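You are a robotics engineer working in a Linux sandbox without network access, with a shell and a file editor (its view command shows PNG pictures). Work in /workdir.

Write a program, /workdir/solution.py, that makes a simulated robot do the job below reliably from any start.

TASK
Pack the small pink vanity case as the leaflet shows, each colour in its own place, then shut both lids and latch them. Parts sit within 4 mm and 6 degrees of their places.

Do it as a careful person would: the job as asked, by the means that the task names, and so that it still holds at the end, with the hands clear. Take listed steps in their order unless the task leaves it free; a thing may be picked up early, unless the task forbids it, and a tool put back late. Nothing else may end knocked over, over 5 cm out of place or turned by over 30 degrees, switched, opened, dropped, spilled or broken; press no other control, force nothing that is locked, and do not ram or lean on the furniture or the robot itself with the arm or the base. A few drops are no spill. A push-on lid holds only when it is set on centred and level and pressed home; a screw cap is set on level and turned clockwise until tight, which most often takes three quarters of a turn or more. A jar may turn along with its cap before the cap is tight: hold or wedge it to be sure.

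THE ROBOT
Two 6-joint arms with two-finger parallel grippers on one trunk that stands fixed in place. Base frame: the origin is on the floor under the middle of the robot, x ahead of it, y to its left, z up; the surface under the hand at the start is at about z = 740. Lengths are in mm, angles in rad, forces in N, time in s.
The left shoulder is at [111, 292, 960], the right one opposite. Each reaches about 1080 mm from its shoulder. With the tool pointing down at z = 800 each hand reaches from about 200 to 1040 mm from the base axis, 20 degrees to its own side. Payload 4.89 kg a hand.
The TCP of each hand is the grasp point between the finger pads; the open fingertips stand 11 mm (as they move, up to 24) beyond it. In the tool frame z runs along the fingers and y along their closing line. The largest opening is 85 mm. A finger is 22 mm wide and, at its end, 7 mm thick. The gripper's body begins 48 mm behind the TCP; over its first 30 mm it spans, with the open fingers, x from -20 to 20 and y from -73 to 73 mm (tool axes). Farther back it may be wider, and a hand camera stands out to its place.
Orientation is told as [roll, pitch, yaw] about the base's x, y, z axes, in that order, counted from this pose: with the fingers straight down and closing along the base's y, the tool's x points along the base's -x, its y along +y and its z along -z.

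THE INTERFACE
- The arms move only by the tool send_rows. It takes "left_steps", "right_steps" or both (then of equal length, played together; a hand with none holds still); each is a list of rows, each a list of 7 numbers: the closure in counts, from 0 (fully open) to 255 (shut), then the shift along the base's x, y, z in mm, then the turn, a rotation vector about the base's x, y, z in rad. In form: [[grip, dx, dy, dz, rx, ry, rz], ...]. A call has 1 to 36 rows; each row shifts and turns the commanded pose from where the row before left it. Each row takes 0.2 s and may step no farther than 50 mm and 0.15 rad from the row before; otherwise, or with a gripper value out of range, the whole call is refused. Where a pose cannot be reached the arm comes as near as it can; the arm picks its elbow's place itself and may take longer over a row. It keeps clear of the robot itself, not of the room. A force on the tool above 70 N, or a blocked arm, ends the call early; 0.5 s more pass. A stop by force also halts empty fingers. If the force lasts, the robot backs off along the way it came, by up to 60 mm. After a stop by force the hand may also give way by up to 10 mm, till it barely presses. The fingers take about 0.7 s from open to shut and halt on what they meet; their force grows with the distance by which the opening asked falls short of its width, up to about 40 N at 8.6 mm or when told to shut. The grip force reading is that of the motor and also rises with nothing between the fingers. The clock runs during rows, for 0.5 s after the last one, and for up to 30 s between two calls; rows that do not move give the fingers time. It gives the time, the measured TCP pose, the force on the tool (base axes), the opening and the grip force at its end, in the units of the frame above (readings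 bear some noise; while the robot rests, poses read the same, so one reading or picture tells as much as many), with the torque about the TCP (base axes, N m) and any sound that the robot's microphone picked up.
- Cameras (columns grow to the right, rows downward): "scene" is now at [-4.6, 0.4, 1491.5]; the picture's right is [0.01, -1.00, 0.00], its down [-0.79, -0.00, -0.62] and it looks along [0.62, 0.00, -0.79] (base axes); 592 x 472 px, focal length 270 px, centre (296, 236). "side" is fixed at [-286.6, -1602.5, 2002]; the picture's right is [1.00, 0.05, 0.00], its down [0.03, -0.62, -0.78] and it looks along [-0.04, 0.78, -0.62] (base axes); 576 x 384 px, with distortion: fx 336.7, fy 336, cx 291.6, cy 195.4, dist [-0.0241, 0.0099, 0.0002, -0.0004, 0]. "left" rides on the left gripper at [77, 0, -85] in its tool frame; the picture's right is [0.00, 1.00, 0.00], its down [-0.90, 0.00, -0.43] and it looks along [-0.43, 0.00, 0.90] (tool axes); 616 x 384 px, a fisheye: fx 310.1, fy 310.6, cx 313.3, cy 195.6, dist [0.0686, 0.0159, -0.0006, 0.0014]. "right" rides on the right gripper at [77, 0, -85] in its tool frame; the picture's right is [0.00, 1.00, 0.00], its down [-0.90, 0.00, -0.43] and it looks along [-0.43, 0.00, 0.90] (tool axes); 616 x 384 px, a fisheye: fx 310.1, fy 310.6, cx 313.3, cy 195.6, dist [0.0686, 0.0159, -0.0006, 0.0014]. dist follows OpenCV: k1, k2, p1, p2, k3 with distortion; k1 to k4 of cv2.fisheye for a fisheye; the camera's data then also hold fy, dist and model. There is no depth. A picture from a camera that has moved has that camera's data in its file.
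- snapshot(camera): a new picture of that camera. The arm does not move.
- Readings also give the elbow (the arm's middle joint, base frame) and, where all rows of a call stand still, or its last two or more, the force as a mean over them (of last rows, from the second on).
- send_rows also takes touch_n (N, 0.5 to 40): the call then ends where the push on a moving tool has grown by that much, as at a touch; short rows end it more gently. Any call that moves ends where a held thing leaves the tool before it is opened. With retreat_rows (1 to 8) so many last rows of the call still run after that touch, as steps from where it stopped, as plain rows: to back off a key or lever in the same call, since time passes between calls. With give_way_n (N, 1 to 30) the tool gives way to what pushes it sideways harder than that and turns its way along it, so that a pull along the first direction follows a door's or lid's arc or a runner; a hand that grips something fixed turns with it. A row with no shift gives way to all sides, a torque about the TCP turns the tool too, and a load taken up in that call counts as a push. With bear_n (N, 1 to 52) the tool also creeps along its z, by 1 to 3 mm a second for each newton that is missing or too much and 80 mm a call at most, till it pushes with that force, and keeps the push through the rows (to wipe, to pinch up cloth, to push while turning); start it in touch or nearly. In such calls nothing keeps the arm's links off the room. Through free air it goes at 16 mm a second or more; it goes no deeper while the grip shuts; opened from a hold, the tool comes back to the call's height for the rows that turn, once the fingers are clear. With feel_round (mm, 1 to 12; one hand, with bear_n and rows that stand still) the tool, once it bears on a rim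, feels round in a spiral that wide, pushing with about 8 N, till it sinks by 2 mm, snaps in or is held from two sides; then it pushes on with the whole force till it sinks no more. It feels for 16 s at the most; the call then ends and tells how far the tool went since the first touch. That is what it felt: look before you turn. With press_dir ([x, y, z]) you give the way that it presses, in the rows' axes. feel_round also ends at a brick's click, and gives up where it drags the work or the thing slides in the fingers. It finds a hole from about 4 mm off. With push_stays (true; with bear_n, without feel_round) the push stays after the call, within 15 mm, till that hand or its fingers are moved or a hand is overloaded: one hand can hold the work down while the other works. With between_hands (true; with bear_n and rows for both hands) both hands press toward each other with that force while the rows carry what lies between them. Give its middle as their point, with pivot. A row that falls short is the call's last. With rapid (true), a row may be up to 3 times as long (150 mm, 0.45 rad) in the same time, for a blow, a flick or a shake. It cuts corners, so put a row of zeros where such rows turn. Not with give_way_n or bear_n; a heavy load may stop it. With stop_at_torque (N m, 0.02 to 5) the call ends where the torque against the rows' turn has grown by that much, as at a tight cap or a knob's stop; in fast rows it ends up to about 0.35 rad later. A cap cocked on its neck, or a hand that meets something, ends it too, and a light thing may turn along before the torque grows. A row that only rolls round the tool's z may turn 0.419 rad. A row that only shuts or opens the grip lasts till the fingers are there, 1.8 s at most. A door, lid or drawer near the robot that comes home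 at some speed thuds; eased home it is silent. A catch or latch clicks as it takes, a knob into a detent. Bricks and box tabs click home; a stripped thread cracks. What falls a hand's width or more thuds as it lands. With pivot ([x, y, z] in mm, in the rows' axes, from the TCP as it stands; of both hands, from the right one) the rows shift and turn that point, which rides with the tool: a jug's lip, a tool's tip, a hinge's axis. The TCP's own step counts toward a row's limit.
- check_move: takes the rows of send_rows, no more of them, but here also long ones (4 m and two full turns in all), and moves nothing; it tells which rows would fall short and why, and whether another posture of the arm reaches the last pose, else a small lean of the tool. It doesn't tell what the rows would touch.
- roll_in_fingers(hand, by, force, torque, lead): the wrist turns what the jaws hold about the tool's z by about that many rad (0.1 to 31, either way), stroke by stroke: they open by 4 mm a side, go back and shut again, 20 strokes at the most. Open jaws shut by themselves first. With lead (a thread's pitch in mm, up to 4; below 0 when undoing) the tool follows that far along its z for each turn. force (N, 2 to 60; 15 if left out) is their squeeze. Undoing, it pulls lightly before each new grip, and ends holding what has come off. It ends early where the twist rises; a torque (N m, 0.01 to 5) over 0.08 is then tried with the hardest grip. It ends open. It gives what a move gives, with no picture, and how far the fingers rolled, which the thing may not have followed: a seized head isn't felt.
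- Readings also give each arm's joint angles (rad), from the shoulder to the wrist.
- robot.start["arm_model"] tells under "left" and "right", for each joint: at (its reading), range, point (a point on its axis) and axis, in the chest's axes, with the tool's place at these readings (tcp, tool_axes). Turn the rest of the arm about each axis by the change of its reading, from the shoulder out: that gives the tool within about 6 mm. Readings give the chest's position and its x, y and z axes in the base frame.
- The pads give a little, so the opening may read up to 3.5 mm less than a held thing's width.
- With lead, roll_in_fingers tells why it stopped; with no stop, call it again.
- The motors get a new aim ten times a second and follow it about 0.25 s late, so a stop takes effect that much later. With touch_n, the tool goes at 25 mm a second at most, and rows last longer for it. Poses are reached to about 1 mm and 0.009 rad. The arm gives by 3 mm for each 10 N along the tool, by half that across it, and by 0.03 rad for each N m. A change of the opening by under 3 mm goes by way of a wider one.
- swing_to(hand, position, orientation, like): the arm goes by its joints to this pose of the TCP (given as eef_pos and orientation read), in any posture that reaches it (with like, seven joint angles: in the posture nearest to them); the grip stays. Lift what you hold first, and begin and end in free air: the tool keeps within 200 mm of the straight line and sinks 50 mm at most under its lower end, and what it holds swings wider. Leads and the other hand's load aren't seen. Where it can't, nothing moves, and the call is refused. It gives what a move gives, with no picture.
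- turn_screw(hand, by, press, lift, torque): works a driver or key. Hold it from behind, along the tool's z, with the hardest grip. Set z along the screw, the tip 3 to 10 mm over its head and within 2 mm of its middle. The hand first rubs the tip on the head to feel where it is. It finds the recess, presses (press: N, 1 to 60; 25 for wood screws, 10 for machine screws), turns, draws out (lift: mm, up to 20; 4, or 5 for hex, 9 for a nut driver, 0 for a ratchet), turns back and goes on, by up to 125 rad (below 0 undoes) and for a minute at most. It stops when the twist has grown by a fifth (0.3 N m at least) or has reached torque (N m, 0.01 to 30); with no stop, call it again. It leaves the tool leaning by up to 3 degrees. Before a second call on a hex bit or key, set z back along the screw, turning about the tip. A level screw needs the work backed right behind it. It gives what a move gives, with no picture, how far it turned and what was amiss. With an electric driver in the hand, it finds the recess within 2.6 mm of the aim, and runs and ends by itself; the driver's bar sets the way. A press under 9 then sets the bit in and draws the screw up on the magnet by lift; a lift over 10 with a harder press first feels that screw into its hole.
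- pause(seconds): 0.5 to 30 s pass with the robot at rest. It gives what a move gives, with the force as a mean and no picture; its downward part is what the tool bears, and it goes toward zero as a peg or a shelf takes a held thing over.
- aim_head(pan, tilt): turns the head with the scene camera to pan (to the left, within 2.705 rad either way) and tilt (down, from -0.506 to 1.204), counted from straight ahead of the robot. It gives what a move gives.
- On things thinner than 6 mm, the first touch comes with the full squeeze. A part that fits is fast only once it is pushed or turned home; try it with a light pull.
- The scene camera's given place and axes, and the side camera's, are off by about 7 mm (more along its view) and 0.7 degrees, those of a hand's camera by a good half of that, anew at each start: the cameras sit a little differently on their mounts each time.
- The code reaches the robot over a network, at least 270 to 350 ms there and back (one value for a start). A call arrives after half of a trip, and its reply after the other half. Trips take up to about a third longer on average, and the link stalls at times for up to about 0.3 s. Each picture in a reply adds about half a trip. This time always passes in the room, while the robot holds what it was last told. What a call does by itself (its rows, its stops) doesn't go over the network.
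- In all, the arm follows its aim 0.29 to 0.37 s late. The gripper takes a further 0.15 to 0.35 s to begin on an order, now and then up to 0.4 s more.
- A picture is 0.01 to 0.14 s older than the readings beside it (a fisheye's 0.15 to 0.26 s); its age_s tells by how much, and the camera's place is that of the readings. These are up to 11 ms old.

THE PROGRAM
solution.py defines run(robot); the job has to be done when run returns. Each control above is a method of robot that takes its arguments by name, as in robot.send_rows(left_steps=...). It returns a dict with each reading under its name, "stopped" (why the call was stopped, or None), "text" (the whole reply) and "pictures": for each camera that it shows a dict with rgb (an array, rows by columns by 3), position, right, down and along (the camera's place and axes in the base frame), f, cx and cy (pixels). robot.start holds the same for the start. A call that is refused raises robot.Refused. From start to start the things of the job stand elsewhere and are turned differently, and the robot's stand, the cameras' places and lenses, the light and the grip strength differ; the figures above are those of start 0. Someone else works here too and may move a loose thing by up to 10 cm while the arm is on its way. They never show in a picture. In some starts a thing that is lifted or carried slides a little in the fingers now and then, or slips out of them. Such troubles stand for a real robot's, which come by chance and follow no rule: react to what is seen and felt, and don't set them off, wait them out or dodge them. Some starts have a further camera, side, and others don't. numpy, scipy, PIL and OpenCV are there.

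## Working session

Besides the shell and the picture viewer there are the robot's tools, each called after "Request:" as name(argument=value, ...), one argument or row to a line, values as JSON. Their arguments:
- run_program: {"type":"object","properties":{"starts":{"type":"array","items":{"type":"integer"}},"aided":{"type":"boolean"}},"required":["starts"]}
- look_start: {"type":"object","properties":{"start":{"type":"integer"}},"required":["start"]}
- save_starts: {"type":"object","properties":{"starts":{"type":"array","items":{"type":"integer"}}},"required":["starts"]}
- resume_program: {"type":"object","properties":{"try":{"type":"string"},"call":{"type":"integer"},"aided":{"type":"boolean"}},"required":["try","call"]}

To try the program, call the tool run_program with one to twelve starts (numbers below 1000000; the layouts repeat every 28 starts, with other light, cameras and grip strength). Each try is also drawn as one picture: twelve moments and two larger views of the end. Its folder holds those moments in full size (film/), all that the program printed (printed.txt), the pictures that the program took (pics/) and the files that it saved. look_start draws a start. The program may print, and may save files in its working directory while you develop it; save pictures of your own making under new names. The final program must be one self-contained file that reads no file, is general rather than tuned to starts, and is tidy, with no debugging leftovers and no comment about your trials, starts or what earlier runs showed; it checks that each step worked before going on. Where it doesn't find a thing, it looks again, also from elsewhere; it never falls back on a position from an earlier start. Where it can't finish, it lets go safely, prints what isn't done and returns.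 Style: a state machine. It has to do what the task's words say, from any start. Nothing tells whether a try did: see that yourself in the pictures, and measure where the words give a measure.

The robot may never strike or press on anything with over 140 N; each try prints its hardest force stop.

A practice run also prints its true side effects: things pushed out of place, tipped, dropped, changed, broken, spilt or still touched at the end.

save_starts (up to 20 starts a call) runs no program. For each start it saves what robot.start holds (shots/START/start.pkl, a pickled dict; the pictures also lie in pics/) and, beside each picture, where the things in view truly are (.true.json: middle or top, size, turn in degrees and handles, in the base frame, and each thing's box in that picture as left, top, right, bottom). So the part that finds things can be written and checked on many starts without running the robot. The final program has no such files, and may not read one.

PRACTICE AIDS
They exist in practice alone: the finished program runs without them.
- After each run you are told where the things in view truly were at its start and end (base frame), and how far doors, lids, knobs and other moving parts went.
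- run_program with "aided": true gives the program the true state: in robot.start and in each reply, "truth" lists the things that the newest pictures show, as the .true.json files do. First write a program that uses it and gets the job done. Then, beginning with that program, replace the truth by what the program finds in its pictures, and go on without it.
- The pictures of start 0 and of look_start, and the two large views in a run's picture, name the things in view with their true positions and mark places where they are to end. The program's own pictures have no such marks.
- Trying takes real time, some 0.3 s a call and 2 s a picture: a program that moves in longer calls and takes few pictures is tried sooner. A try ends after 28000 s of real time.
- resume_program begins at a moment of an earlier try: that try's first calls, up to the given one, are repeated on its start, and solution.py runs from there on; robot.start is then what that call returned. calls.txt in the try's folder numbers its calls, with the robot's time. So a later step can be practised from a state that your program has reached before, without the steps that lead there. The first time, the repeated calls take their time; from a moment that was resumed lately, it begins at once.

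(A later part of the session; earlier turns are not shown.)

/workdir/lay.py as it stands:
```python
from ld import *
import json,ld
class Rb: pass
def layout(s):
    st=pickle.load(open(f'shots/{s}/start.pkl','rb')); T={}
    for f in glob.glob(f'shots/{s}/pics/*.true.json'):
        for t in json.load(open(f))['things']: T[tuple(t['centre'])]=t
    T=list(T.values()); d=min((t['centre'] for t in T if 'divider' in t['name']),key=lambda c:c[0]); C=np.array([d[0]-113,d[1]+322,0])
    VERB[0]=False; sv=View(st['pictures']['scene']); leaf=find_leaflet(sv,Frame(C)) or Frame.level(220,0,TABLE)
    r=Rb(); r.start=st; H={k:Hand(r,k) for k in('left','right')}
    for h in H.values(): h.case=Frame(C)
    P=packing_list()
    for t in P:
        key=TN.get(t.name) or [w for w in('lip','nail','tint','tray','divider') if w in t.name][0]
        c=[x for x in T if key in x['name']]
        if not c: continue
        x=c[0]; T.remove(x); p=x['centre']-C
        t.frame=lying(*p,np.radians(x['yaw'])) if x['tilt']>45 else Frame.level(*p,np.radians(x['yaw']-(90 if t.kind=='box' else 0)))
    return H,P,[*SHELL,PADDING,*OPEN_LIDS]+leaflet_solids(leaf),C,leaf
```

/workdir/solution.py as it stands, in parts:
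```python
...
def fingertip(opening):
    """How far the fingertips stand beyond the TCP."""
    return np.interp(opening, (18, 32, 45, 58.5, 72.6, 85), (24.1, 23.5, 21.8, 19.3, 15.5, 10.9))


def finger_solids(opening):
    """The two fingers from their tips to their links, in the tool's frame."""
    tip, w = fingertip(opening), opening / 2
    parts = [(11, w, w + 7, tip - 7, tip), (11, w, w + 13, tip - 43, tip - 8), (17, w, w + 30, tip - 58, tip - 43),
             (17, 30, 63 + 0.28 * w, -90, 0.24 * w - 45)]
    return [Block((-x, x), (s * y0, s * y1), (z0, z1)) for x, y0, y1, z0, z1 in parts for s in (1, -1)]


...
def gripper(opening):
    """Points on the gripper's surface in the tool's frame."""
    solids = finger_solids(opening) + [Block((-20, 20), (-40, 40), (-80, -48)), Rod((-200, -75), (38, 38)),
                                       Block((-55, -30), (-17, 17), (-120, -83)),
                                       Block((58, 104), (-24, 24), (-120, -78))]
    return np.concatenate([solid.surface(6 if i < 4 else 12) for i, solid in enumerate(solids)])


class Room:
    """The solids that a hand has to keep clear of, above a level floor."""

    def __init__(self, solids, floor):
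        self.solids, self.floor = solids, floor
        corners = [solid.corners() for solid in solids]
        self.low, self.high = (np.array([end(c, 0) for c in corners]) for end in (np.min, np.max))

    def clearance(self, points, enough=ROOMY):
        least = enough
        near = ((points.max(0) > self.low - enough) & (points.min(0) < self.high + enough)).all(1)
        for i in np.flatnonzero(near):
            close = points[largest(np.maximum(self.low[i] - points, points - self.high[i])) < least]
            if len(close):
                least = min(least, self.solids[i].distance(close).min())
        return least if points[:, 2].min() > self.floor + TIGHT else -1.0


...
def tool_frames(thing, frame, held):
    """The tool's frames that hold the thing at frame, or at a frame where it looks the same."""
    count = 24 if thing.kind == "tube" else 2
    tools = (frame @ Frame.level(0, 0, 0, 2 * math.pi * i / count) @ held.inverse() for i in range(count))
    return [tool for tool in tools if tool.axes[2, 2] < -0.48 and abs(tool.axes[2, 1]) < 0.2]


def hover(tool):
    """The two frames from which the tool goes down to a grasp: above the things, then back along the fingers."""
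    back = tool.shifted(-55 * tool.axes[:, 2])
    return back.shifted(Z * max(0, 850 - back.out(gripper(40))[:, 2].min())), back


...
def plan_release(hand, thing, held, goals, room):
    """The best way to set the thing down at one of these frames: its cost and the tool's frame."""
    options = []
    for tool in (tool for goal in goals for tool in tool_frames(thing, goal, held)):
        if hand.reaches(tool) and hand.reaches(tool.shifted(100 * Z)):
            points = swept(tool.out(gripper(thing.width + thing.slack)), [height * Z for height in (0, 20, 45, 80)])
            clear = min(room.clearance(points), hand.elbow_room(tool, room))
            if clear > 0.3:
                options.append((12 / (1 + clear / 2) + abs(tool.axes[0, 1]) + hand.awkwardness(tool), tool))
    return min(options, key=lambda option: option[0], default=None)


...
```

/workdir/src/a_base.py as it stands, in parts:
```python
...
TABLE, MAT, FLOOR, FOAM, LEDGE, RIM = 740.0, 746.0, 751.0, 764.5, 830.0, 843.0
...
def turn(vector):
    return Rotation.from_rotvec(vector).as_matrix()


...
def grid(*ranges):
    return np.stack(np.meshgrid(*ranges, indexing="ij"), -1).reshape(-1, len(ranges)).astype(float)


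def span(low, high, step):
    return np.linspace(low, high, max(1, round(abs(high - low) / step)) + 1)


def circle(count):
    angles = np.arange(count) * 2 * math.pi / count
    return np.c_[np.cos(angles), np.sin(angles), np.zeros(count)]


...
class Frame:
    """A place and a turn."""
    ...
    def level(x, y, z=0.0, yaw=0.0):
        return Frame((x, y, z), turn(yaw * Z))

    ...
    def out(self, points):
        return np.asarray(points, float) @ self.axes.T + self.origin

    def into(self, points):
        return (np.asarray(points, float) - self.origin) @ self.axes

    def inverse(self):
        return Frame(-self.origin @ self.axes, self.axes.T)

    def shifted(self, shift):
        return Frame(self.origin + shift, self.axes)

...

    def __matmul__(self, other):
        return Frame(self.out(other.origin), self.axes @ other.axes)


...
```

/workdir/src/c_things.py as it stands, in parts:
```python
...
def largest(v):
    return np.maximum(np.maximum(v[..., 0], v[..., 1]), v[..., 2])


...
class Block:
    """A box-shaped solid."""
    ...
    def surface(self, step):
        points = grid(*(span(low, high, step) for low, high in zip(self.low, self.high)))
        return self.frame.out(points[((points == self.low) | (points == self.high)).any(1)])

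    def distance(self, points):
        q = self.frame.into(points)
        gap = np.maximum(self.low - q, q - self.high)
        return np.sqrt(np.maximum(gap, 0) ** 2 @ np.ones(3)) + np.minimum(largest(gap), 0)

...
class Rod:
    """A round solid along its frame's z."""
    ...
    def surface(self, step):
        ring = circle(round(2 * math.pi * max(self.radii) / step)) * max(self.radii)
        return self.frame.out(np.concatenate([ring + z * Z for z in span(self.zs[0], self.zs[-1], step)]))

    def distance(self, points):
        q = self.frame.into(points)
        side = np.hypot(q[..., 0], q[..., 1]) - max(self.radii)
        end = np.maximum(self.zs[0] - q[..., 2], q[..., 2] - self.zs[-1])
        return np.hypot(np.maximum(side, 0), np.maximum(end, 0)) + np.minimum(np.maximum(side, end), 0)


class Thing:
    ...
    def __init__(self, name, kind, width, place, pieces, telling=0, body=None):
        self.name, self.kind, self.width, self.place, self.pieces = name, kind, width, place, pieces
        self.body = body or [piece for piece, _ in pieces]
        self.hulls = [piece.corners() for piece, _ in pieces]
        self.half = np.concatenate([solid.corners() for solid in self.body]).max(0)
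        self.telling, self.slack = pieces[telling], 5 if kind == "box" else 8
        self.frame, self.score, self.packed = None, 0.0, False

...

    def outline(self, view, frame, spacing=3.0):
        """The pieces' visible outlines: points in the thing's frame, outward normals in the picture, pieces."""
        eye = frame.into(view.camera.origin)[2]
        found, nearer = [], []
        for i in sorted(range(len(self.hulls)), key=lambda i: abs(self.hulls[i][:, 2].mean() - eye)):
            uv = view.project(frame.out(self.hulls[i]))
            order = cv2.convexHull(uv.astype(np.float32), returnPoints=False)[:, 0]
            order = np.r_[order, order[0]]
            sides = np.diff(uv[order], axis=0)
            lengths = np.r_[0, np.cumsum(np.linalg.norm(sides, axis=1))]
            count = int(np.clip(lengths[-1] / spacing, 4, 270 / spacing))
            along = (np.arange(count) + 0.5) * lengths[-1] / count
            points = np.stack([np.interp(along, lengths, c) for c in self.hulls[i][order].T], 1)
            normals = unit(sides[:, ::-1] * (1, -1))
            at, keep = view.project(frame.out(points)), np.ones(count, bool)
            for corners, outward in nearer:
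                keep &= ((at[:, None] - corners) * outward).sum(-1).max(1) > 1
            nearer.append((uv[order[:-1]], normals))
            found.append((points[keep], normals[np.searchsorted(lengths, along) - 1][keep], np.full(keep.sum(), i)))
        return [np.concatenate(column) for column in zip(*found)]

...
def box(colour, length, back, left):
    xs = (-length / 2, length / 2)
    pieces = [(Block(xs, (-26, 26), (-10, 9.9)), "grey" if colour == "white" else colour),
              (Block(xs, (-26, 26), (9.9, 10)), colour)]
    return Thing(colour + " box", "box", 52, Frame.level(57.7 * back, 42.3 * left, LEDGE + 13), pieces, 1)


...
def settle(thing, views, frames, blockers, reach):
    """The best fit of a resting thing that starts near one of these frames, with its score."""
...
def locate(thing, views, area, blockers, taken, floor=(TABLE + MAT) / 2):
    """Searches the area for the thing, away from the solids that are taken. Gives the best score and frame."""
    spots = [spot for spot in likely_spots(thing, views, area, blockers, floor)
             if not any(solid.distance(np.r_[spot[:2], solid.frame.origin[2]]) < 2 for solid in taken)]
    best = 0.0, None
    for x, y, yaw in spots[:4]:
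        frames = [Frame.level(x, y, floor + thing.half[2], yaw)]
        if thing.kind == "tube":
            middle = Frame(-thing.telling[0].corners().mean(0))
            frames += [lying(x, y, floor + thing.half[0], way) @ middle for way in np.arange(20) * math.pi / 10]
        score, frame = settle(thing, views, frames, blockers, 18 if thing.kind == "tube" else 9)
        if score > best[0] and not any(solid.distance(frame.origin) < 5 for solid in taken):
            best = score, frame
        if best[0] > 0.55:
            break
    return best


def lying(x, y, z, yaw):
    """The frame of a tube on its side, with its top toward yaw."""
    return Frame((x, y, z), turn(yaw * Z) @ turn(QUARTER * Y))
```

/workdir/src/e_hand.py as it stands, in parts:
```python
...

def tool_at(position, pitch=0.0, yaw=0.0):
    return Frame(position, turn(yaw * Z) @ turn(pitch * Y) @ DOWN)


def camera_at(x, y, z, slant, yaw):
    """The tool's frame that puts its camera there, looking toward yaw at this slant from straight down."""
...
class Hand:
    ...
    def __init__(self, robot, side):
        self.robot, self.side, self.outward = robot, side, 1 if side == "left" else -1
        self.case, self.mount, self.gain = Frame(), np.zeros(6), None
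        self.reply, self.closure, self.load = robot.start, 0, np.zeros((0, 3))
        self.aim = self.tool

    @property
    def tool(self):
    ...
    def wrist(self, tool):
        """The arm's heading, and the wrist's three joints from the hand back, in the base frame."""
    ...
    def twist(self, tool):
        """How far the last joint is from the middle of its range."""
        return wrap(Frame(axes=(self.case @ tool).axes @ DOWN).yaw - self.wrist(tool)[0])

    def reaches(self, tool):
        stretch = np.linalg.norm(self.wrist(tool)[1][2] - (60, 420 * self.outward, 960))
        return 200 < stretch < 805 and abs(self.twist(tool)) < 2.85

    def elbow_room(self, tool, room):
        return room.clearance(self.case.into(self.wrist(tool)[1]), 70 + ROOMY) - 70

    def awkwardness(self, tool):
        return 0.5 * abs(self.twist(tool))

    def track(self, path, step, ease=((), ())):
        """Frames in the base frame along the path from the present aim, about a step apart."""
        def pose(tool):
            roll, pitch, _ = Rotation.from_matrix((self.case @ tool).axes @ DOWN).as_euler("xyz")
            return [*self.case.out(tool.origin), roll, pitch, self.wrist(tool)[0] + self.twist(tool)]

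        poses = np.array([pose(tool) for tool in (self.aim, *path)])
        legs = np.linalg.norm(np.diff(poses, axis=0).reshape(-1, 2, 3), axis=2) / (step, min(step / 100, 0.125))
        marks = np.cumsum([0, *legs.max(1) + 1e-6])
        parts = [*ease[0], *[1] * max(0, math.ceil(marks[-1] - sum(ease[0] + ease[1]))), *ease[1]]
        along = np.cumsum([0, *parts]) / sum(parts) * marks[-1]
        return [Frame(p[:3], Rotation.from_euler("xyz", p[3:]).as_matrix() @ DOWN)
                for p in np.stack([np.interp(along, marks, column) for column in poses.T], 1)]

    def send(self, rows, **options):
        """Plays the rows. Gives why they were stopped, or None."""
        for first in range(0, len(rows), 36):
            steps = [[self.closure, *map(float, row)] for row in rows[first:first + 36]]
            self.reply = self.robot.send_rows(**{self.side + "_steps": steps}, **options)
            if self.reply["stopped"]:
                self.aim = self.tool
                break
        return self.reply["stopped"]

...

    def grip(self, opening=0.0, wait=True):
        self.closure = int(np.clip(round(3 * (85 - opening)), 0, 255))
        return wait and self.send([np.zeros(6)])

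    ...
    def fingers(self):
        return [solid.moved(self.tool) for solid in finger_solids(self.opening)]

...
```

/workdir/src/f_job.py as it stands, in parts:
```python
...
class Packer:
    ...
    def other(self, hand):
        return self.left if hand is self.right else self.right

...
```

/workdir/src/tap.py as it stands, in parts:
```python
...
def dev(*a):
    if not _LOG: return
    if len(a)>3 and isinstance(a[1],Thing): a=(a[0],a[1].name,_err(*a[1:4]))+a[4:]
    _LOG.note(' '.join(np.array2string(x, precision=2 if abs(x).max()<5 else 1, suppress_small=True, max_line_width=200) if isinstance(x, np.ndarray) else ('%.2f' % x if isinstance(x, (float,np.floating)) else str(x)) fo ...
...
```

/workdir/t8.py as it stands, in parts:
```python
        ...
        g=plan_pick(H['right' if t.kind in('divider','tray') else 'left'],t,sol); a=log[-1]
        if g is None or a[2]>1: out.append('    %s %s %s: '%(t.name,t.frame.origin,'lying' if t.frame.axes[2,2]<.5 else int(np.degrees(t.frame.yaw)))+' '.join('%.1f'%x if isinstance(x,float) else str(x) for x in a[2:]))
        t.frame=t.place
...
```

```bash
cd /workdir && python - <<'E'
import re
def sub(path, a, b):
    s=open(path).read(); assert s.count(a)==1,(path,a,s.count(a)); open(path,'w').write(s.replace(a,b))
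c='src/c_things.py'
sub(c,'''        self.telling, self.slack = pieces[telling], 5 if kind == "box" else 8
''','''        self.telling, self.slack = pieces[telling], 4.5 if kind == "box" else 8
        self.step = name.split()[-1]
''')
sub(c,'''    def outline(self, view''','''    def stands_at(self, frame, within=6.0):
        """Whether that frame is, for this thing, much the same as its own."""
        corners = np.concatenate(self.hulls)
        shift, moved = self.frame.into(frame.origin), frame.out(corners) - frame.origin - corners @ self.frame.axes.T
        turned = abs(moved).max() if self.kind != "tube" else self.half[2] * abs(frame.axes - self.frame.axes)[:, 2].max()
        return (abs(shift) < within + 0.04 * self.half).all() and turned < 1.5 * within

    def outline(self, view''')
sub(c,'''Frame.level(57.7 * back, 42.3 * left, LEDGE + 13)''','''Frame.level(57.7 * back, 42.0 * left, LEDGE + 12.3)''')
sub(c,'''        score, frame = settle(thing, views, frames, blockers, 18 if thing.kind == "tube" else 9)
''','''        score, frame = settle(thing, views, frames, blockers, 18 if thing.kind == "tube" else 9)
        if frame.axes[2, 2] < 0.5:
            reverse = settle(thing, views, [frame @ Frame(axes=turn(math.pi * Y))], blockers, 0)
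            dev("ends", thing.name, score, reverse[0])
            score, frame = max((score, frame), reverse, key=lambda fit: fit[0])
''')
E
cat > src/d_plan.py <<'E'
DOWN = np.diag([-1.0, 1.0, -1.0])
ROOMY, TIGHT = 12.0, 1.5
SPARE_SPOTS = np.r_[grid(span(-130, 150, 35), span(270, 410, 35), [MAT]),
                    grid(span(-100, 250, 35), span(490, 560, 35), [TABLE]), grid([250], span(350, 455, 35), [TABLE])]
IN_CASE, UPRIGHT, ON_ITS_SIDE = range(3)
Grasp = collections.namedtuple("Grasp", "cost tool opening away")


def tool_at(position, pitch=0.0, yaw=0.0):
    return Frame(position, turn(yaw * Z) @ turn(pitch * Y) @ DOWN)


def fingertip(opening):
    """How far the fingertips stand beyond the TCP."""
    return np.interp(opening, (18, 32, 45, 58.5, 72.6, 85), (24.1, 23.5, 21.8, 19.3, 15.5, 10.9))


def finger_solids(opening):
    """The two fingers from their tips to their links, in the tool's frame."""
    tip, w = fingertip(opening), opening / 2
    parts = [(11, w, w + 7, tip - 7, tip), (11, w, w + 13, tip - 43, tip - 8), (17, w, w + 30, tip - 58, tip - 43),
             (17, 30, 63 + 0.28 * w, -90, 0.24 * w - 45)]
    return [Block((-x, x), (s * y0, s * y1), (z0, z1)) for x, y0, y1, z0, z1 in parts for s in (1, -1)]


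@functools.cache
def gripper(opening):
    """Points on the gripper's surface in the tool's frame."""
    solids = finger_solids(opening) + [Block((-20, 20), (-40, 40), (-80, -48)), Rod((-200, -75), (38, 38)),
                                       Block((-55, -30), (-17, 17), (-120, -83)),
                                       Block((58, 104), (-24, 24), (-120, -78))]
    return np.concatenate([solid.surface(6 if i < 4 else 12) for i, solid in enumerate(solids)])


class Room:
    """The solids that a hand has to keep clear of, above a level floor."""

    def __init__(self, solids, floor):
        self.solids, self.floor = solids, floor
        corners = [solid.corners() for solid in solids]
        self.low, self.high = (np.array([end(c, 0) for c in corners]) for end in (np.min, np.max))

    def clearance(self, points, enough=ROOMY):
        least = enough
        near = ((points.max(0) > self.low - enough) & (points.min(0) < self.high + enough)).all(1)
        for i in np.flatnonzero(near):
            close = points[largest(np.maximum(self.low[i] - points, points - self.high[i])) < least]
            if len(close):
                least = min(least, self.solids[i].distance(close).min())
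        return least if points[:, 2].min() > self.floor + TIGHT else -1.0

    def untouched_by(self, points):
        return Room([solid for solid in self.solids if solid.distance(points).min() > TIGHT], self.floor)


def room_round(thing, solids):
    return Room(solids, thing.frame.out(thing.surface)[:, 2].min() - 0.5)


def swept(points, shifts):
    return (points + np.array(shifts)[:, None]).reshape(-1, 3)


def holds(thing):
    """The ways to hold the thing, the best first, each as its cost and the thing's frame in the tool's."""
    def hold(cost, tilt, point, beyond=0.0):
        axes = turn(tilt * Y) @ DOWN
        return cost, Frame(np.array(point) + axes[:, 2] * (beyond - fingertip(thing.width)), axes).inverse()

    tilts = np.radians([0, 12, -12, 24, -24, 36, -36])
    if thing.kind == "divider":
        return [hold(0, 0, (-14, 0, 8))]
    if thing.kind == "tray":
        return [hold(12 * abs(tilt), tilt, (0, 0, -3 + 11 * abs(math.sin(tilt)))) for tilt in tilts]
    if thing.kind == "box":
        return sorted((hold(14 * abs(tilt) + abs(x) / 6, tilt, (x, 0, -0.5 + 6 * abs(math.sin(tilt))))
                       for tilt in tilts[:5] for x in (0, 20, -20)), key=lambda hold: hold[0])
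    found, cap = [], np.ptp(thing.body[-1].zs)
    for tilt in np.r_[tilts, np.radians([-45, -58, 58, 75, -75, 90, -90, 108, -108, 125, -125])]:
        sin, cos = abs(math.sin(tilt)), math.cos(tilt)
        beyond = np.clip((thing.half[0] - 2.5 - 11 * abs(cos)) / (sin + 1e-6), 0, 10)
        depth = min(20 + 11 * sin, cap - 1.5) - (beyond * cos + 11 * sin if cos > 0 else (11 - 13 * cos) / sin)
        found.append(hold(10 * abs(tilt), tilt, (0, 0, thing.half[2] - depth), beyond))
    return found


def tool_frames(thing, frame, held):
    """The tool's frames that hold the thing at frame, or at a frame where it looks the same."""
    count = 24 if thing.kind == "tube" else 2
    if thing.kind == "tube" and frame.axes[2, 2] < 0.7:
        rolled = (frame @ held.inverse()).axes[:, 1]
        across = np.cross(Z, frame.axes[:, 2])
        frame, count = frame @ Frame.level(0, 0, 0, math.atan2(np.cross(rolled, across) @ frame.axes[:, 2],
                                                               rolled @ across)), 2
    tools = (frame @ Frame.level(0, 0, 0, 2 * math.pi * i / count) @ held.inverse() for i in range(count))
    return [tool for tool in tools if tool.axes[2, 2] < -0.48 and abs(tool.axes[2, 1]) < 0.3]


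def hover(tool):
    """The two frames from which the tool goes down to a grasp: above the things, then back along the fingers."""
    back = tool.shifted(-55 * tool.axes[:, 2])
    return back.shifted(Z * max(0, 850 - back.out(gripper(40))[:, 2].min())), back


def way_in(hand, tool, opening, room):
    """The clearance with which the hand comes down to this frame; below 0 where it can't."""
    above, back = hover(tool)
    if not (hand.reaches(tool) and hand.reaches(above)):
        return -1.0
    way = [part * (back.origin - tool.origin) for part in (0, 0.3, 0.6, 1)]
    way += [above.origin - tool.origin + height * Z for height in (0, 30, 70)]
    return min(room.clearance(swept(tool.out(gripper(opening)), way)), hand.elbow_room(tool, room))


def plan_grasp(hand, thing, frame, held, room):
    """The best way to take the thing so from that frame, with the first shift away after it."""
    options = []
    for tool in tool_frames(thing, frame, held):
        for extra, cost in ((20, 0), (10, 3), (6, 12)):
            clear = way_in(hand, tool, thing.width + extra, room)
            if clear > TIGHT:
                options.append((cost + 2 * (ROOMY - clear) + hand.awkwardness(tool), tool, thing.width + extra))
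            if clear > ROOMY - 1.5 or clear < -7:
                break
    load = frame.out(thing.surface)
    for cost, tool, opening in sorted(options, key=lambda option: option[0])[:6]:
        parts = (tool.out(gripper(thing.width)), room), (load, room.untouched_by(load))
        shifts = [15 * Z, -55 * tool.axes[:, 2]] + [14 * Z + far * way for far in (35, 80) for way in circle(8)]
        clears = []
        for shift in shifts[:1 if len(parts[1][1].solids) < len(room.solids) else None]:
            way = [3 * Z + part * shift for part in (0.3, 0.6, 1)] + [shift + rise * Z for rise in span(15, 150, 15)]
            clears.append(min(among.clearance(swept(points, way), 7) for points, among in parts))
            if clears[-1] == 7:
                break
        if max(clears) > TIGHT:
            return Grasp(cost + 7 - max(clears), tool, opening, shifts[np.argmax(clears)])
    return None


def plan_release(hand, thing, held, goals, room):
    """The best way to set the thing down at one of these frames: its cost and the tool's frame."""
    options = []
    for tool in (tool for goal in goals for tool in tool_frames(thing, goal, held)):
        if hand.reaches(tool) and hand.reaches(tool.shifted(100 * Z)):
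            points = swept(tool.out(gripper(thing.width + thing.slack)), [height * Z for height in (0, 20, 45, 80)])
            clear = min(room.clearance(points), hand.elbow_room(tool, room))
            if clear > 0.3:
                options.append((12 / (1 + clear / 2) + abs(tool.axes[0, 1]) + hand.awkwardness(tool), tool))
    return min(options, key=lambda option: option[0], default=None)


def spare_places(hand, thing, room, upright):
    """Frames on free parts of the table at which the thing may be set down, and from which it is taken easily."""
    free = np.array([room.clearance(spot[None] + 12 * Z, 110) for spot in SPARE_SPOTS])
    order = np.argsort(-free + 0.05 * np.linalg.norm(SPARE_SPOTS[:, :2] - (0, 340), axis=1))
    usual = [held for _, held in (holds(thing)[:1] if upright else holds(thing)[5:9])]
    frames = []
    for x, y, z in SPARE_SPOTS[order[free[order] > max(thing.half[:2]) + 20]][:40]:
        if upright:
            yaws = [0] if thing.kind == "tube" else np.arange(4) * math.pi / 4
            spots = [Frame.level(x, y, z + thing.half[2], yaw) for yaw in yaws]
        else:
            spots = [lying(x, y, z + thing.half[0], yaw) for yaw in np.arange(8) * math.pi / 4]
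        frames += [spot for spot in spots if room.clearance(spot.out(thing.surface) + 3 * Z) == ROOMY and any(
            way_in(hand, tool, thing.width + 20, room) > 8 for held in usual for tool in tool_frames(thing, spot, held))]
        if len(frames) > (3 if upright and thing.kind == "tube" else 16):
            break
    return frames


def goals_for(hand, thing, room, stage):
    if stage == IN_CASE:
        return [thing.place]
    if thing.kind == "tube" or (thing.kind == "box" and stage == UPRIGHT):
        return spare_places(hand, thing, room, stage == UPRIGHT)
    return []


def plan_set_down(hand, thing, held, room, stage, goals):
    if stage == IN_CASE and held.axes[2, 2] > -0.75:
        return None
    return plan_release(hand, thing, held, goals, room)


def plan_pick(hand, thing, solids, first_stage=IN_CASE):
    """The grasp that best brings the thing nearer to its place: into the case, or first to a spare place."""
    here, there = room_round(thing, solids), Room(solids, TABLE)
    ways, best = holds(thing), None
    grasp_for = functools.cache(lambda i: plan_grasp(hand, thing, thing.frame, ways[i][1], here))
    goals = functools.cache(lambda stage: goals_for(hand, thing, there, stage))
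    for stage, detour in list(enumerate((0, 14, 50)))[first_stage:]:
        for i, (cost, held) in enumerate(ways):
            if best and detour + cost + 2 >= best.cost:
                break
            grasp = grasp_for(i)
            release = grasp and plan_set_down(hand, thing, held, there, stage, goals(stage))
            if release and not (best and detour + cost + grasp.cost + release[0] >= best.cost):
                best = grasp._replace(cost=detour + cost + grasp.cost + release[0])
                dev_plan = (stage, cost, grasp.cost, release[0], grasp.opening, grasp.away)
    dev("plan", thing.name, *(dev_plan if best else ["NONE"]))
    return best


def plan_shove(hand, thing, solids):
    """A push with shut fingertips that brings a low thing to where it can be taken: the tool's first and last frame."""
    room, itself = room_round(thing, solids), Room(thing.solids(), 0)
    load = thing.frame.out(thing.surface)
    ways = circle(8) @ turn(thing.frame.yaw * Z).T
    leans = [(pitch, yaw) for pitch in (0, 0.35, -0.35, 0.7, -0.7) for yaw in np.arange(8) * math.pi / 4]
    for far, way in ((far, way) for far in (50, 85, 130) for way in (*ways[::2], *ways[1::2])):
        there = thing.frame.shifted(far * way)
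        slide = [part * far * way for part in (0.2, 0.4, 0.6, 0.8, 1)]
        if (not ON_TABLE.distance(there.origin) < 0 or room.clearance(swept(load + 3 * Z, slide)) < 5
                or not any(plan_grasp(hand, thing, there, held, room) for _, held in holds(thing)[:12:2])):
            continue
        for pitch, yaw in leans:
            tool = tool_at(thing.frame.origin, pitch, yaw + thing.frame.yaw)
            tool = tool.shifted(-fingertip(0) * tool.axes[:, 2])
            tool = tool.shifted(Z * (max(room.floor, MAT) + 5 - tool.out(gripper(0))[:, 2].min()))
            behind = next(gap for gap in span(15, 200, 3) if way_in(
                hand, tool.shifted(-gap * way), 0, itself) > 5 or gap == 200)
            first, last = tool.shifted(-behind * way), tool.shifted((far + 5 - behind) * way)
            if (behind < max(thing.half) + 40 and min(way_in(hand, end, 0, room) for end in (first, last)) > 4
                    and room.clearance(swept(first.out(gripper(0)), slide)) > 4):
                dev("shove", thing.name, far, way, pitch, yaw, behind)
                return first, last
    return None


E
python - <<'E'
def sub(path, a, b):
    s=open(path).read(); assert s.count(a)==1,(path,a,s.count(a)); open(path,'w').write(s.replace(a,b))
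d='/workdir/src/d_plan.py'
sub(d,'IN_CASE, UPRIGHT,','ON_TABLE = Block((-150, 380), (-560, 560), (TABLE, RIM))\nIN_CASE, UPRIGHT,')
e='/workdir/src/e_hand.py'
sub(e,'''def tool_at(position, pitch=0.0, yaw=0.0):
    return Frame(position, turn(yaw * Z) @ turn(pitch * Y) @ DOWN)


''','')
sub(e,'''        self.aim = self.tool

    @property''','''        self.aim, self.barred = self.tool, []

    @property''')
sub(e,'''    def reaches(self, tool):
        stretch = np.linalg.norm(self.wrist(tool)[1][2] - (60, 420 * self.outward, 960))
        return 200 < stretch < 805 and abs(self.twist(tool)) < 2.85
''','''    def stretch(self, tool):
        return np.linalg.norm(self.wrist(tool)[1][2] - (60, 420 * self.outward, 960))

    def reaches(self, tool):
        return (165 < self.stretch(tool) < 805 and abs(self.twist(tool)) < 2.85
                and not any(tool.is_near(other, 30, 0.2) for other in self.barred))
''')
sub(e,'''        return 0.5 * abs(self.twist(tool))
''','''        return 0.5 * abs(self.twist(tool)) + max(0, 230 - self.stretch(tool)) / 5
''')
s=open(e).read()
a=s.index('    def send(self'); b=s.index('    def grip(self')
s=s[:a]+'''    def steps(self, frames):
        """The rows that lead from each of these frames to the next."""
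        return [[self.closure, *(b.origin - a.origin).tolist(), *rotation_between(a, b).tolist()]
                for a, b in zip(frames, frames[1:])]

    def send(self, rows, **options):
        """Plays the rows. Gives why they were stopped, or None."""
        for first in range(0, len(rows), 36):
            self.reply = self.robot.send_rows(**{self.side + "_steps": rows[first:first + 36]}, **options)
            if self.reply["stopped"]:
                self.aim = self.tool
                break
        return self.reply["stopped"]

    def move(self, *path, step=45.0, touch=None):
        """Goes along the path by so many mm a row, till a touch of so many N. Gives why it was stopped, or None."""
        rows = self.steps(self.track(path, step, ((0.5,), (0.6, 0.3, 0.1)) if step > 5 else ((), ())))
        self.aim = path[-1]
        stopped = self.send(rows, **({"touch_n": touch} if touch else {}))
        dev("MISS" if np.linalg.norm(self.tool.origin - self.aim.origin) > 8 else None, self.tool.origin - self.aim.origin)
        return stopped

    def can_go(self, *path):
        """Whether the hand is where it was sent and can follow this path. If not, the path's end is barred."""
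        rows = {self.side + "_steps": self.steps(self.track(path, 20))}
        if self.tool.is_near(self.aim, 6, 0.04) and "fall short" not in self.robot.check_move(**rows)["text"]:
            return True
        dev("BARRED", path[-1].origin, self.stretch(path[-1]), self.tool.origin - self.aim.origin)
        self.barred.append(path[-1])
        return False

    def lifted(self, tool, height):
        """That frame, raised till neither the gripper nor its load is below this height."""
        return tool.shifted(Z * max(0, height - tool.out(np.r_[gripper(40), self.load])[:, 2].min()))

    def travel(self, goal, room):
        """Goes to the goal over whatever lies between, as low as is safe."""
        points = np.r_[gripper(85)[::3], self.load]

        def clearance(tool):
            return min(room.clearance(tool.out(points), 25), self.elbow_room(tool, room) + 25 - ROOMY)

        start = self.lifted(self.aim, room.floor + 8)
        needed = min(clearance(start), clearance(goal), 22) - 3
        for height in (0, 920, 960, 1000, 1040, 1080, 1120):
            path = [tool.shifted(Z * max(0, height - tool.origin[2])) for tool in (start, goal)] + [goal]
            if all(clearance(self.case.inverse() @ tool) >= needed for tool in self.track(path, 20, begin=start)):
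                break
        return self.move(*path)

    def trim(self, goal, point):
        """Corrects the aim till this point of the tool's frame stands where goal has it."""
        for _ in range(2):
            miss = goal.out(point) - self.tool.out(point)
            if np.linalg.norm(miss[:2]) < 0.6 or self.move(self.aim.shifted(0.7 * miss), step=0.6):
                break

'''+s[b:]
open(e,'w').write(s)
sub(e,'def track(self, path, step, ease=((), ())):','def track(self, path, step, ease=((), ()), begin=None):')
sub(e,'for tool in (self.aim, *path)])','for tool in (begin or self.aim, *path)])')
sub(e,'return wait and self.send([np.zeros(6)])','return wait and self.send([[self.closure] + [0.0] * 6])')
a='/workdir/src/a_base.py'
sub(a,'''    def __matmul__(self, other):
        return Frame(self.out(other.origin), self.axes @ other.axes)
''','''    def is_near(self, other, distance, angle):
        return (np.linalg.norm(self.origin - other.origin) < distance
                and np.trace(self.axes.T @ other.axes) > 1 + 2 * math.cos(angle))

    def __matmul__(self, other):
        return Frame(self.out(other.origin), self.axes @ other.axes)


def rotation_between(a, b):
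    return Rotation.from_matrix(b.axes @ a.axes.T).as_rotvec()
''')
sub('/workdir/src/tap.py',"    if not _LOG: return\n","    if not _LOG or a[0] is None: return\n")
E
cat > t9.py <<'E'
from lay import *
rng=np.random.default_rng(int(sys.argv[1]))
for s in map(int,sys.argv[2:]):
    H,P,F,C,leaf=layout(s); out=[]; t0=time.time()
    for t in P:
        if t.frame.axes[2,2]<.5:
            o=Room([q for u in P if u is not t and u.frame.axes[2,2]>.5 for q in u.solids()],0)
            for k in range(50):
                t.frame=lying(*t.frame.origin,rng.uniform(0,6.3))
                if o.clearance(t.frame.out(t.surface))>8: break
    while True:
        w=[t for t in P if not t.packed]
        if not w: break
        due=[t for t in w if t.step==w[0].step]; h=H['right' if w[0].kind in('divider','tray') else 'left']
        sol=lambda t:F+[q for o in P if o is not t for q in o.solids()]
        res=[]
        for t in due:
            log=[]; ld.dev=lambda *a: log.append(a); t1=time.time()
            g=plan_pick(h,t,sol(t))
            if time.time()-t1>3: out.append('    slow %s %.1f'%(t.name,time.time()-t1))
            if g: res.append((g.cost,t,log[-1]))
        if res: _,t,a=min(res,key=lambda r:r[0])
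        else:
            t=due[0]; log=[]; t1=time.time(); sh=plan_shove(h,t,sol(t)); a=('NONE',0,9,str(log),time.time()-t1)
        if a[2]>1 or a[4]>16: out.append('    %s %s %s: '%(t.name,t.frame.origin,'lying %s'%t.frame.axes[:2,2] if t.frame.axes[2,2]<.5 else int(np.degrees(t.frame.yaw)))+' '.join('%.1f'%x if isinstance(x,float) else str(x) for x in a[2:]).replace('np.float64',''))
        t.frame=t.place; t.packed=True
    print(s,C[:2],'%.1fs'%(time.time()-t0),end='; ' if not out else '\n'); 
    if out: print('\n'.join(out))
E
export OMP_NUM_THREADS=1 OPENBLAS_NUM_THREADS=1; (timeout 550 python t9.py 0 $(seq 0 13) > o1.txt 2>&1 &  timeout 550 python t9.py 0 $(seq 14 27) > o2.txt 2>&1; wait); cat o1.txt o2.txt
```

```text
0 [533. -45.] 13.6s; 1 [483. -45.] 12.9s
    lemon box [  0. 266. 756.] -180: 0 0.0 18.3 7.7 72 [24.75 24.75 14.  ]
2 [583. -95.] 11.9s; 3 [583. -45.] 18.4s; 4 [433. -45.] 19.1s; 5 [ 533. -145.] 12.0s
    lilac box [ 65. 262. 756.] -1: 0 5.9 32.8 7.8 58 [24.75 24.75 14.  ]
6 [633.   5.] 10.0s; 7 [483. -95.] 13.6s; 8 [583. -45.] 10.5s; 9 [483.   5.] 14.2s; 10 [583. -95.] 16.4s
    lemon box [  0. 266. 756.] -180: 0 0.0 18.4 7.7 72 [24.75 24.75 14.  ]
11 [583. -45.] 15.5s
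    lemon box [  0. 266. 756.] -180: 0 0.0 18.3 7.7 72 [24.75 24.75 14.  ]
12 [533.   5.] 10.7s; 13 [483. -95.] 15.4s
    orange lip colour [ 59. 491. 751.] lying [-0.97 -0.25]: 9 [] 2.0
14 [ 483. -145.] 11.8s; 15 [533. -45.] 13.5s; 16 [483.   5.] 16.6s
    lemon box [ 27. 231. 756.] -166: 9 [('shove', 'lemon box', 50, array([-0.24,  0.97,  0.  ]), -0.7, (0.7853981633974483), (56.774193548387096))] 1.2
    lilac box [329. 227. 750.] 0: 9 [('shove', 'lilac box', 50, array([-1.,  0.,  0.]), -0.35, (4.71238898038469), (65.7258064516129))] 3.4
17 [433. -45.] 11.9s
    purple lip colour [-124.  492.  751.] lying [0.99 0.1 ]: 2 13.1 2.1 1.9 41.5 [ 0.  0. 15.]
    orange lip colour [213. 269. 751.] lying [ 0.4  -0.92]: 9 [] 1.1
    lemon box [-68. 219. 756.] -15: 9 [('shove', 'lemon box', 50, array([0.26, 0.97, 0.  ]), -0.7, (4.71238898038469), (53.79032258064516))] 1.3
18 [583. -45.] 16.0s; 19 [483. -95.] 14.8s
    orange lip colour [-147.  494.  751.] lying [ 0.86 -0.51]: 2 13.1 11.8 1.8 41.5 [ 0.  0. 15.]
20 [633. -45.] 11.2s; 21 [ 533. -145.] 19.7s
    green box [-12. 240. 756.] 178: 9 [('shove', 'green box', 50, array([0.03, 1.  , 0.  ]), -0.7, (0.7853981633974483), (56.774193548387096))] 1.4
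22 [583.  55.] 11.6s
    lemon box [-14. 235. 756.] 5: 9 [('shove', 'lemon box', 50, array([-0.09,  1.  ,  0.  ]), -0.7, (3.9269908169872414), (56.774193548387096))] 1.2
23 [433. -45.] 21.7s; 24 [633. -45.] 11.0s; 25 [483.  55.] 21.6s
    lemon box [  0. 266. 756.] -180: 0 0.0 18.3 7.6 72 [24.75 24.75 14.  ]
26 [483. -45.] 14.0s; 27 [483. -45.] 15.9s; 
```

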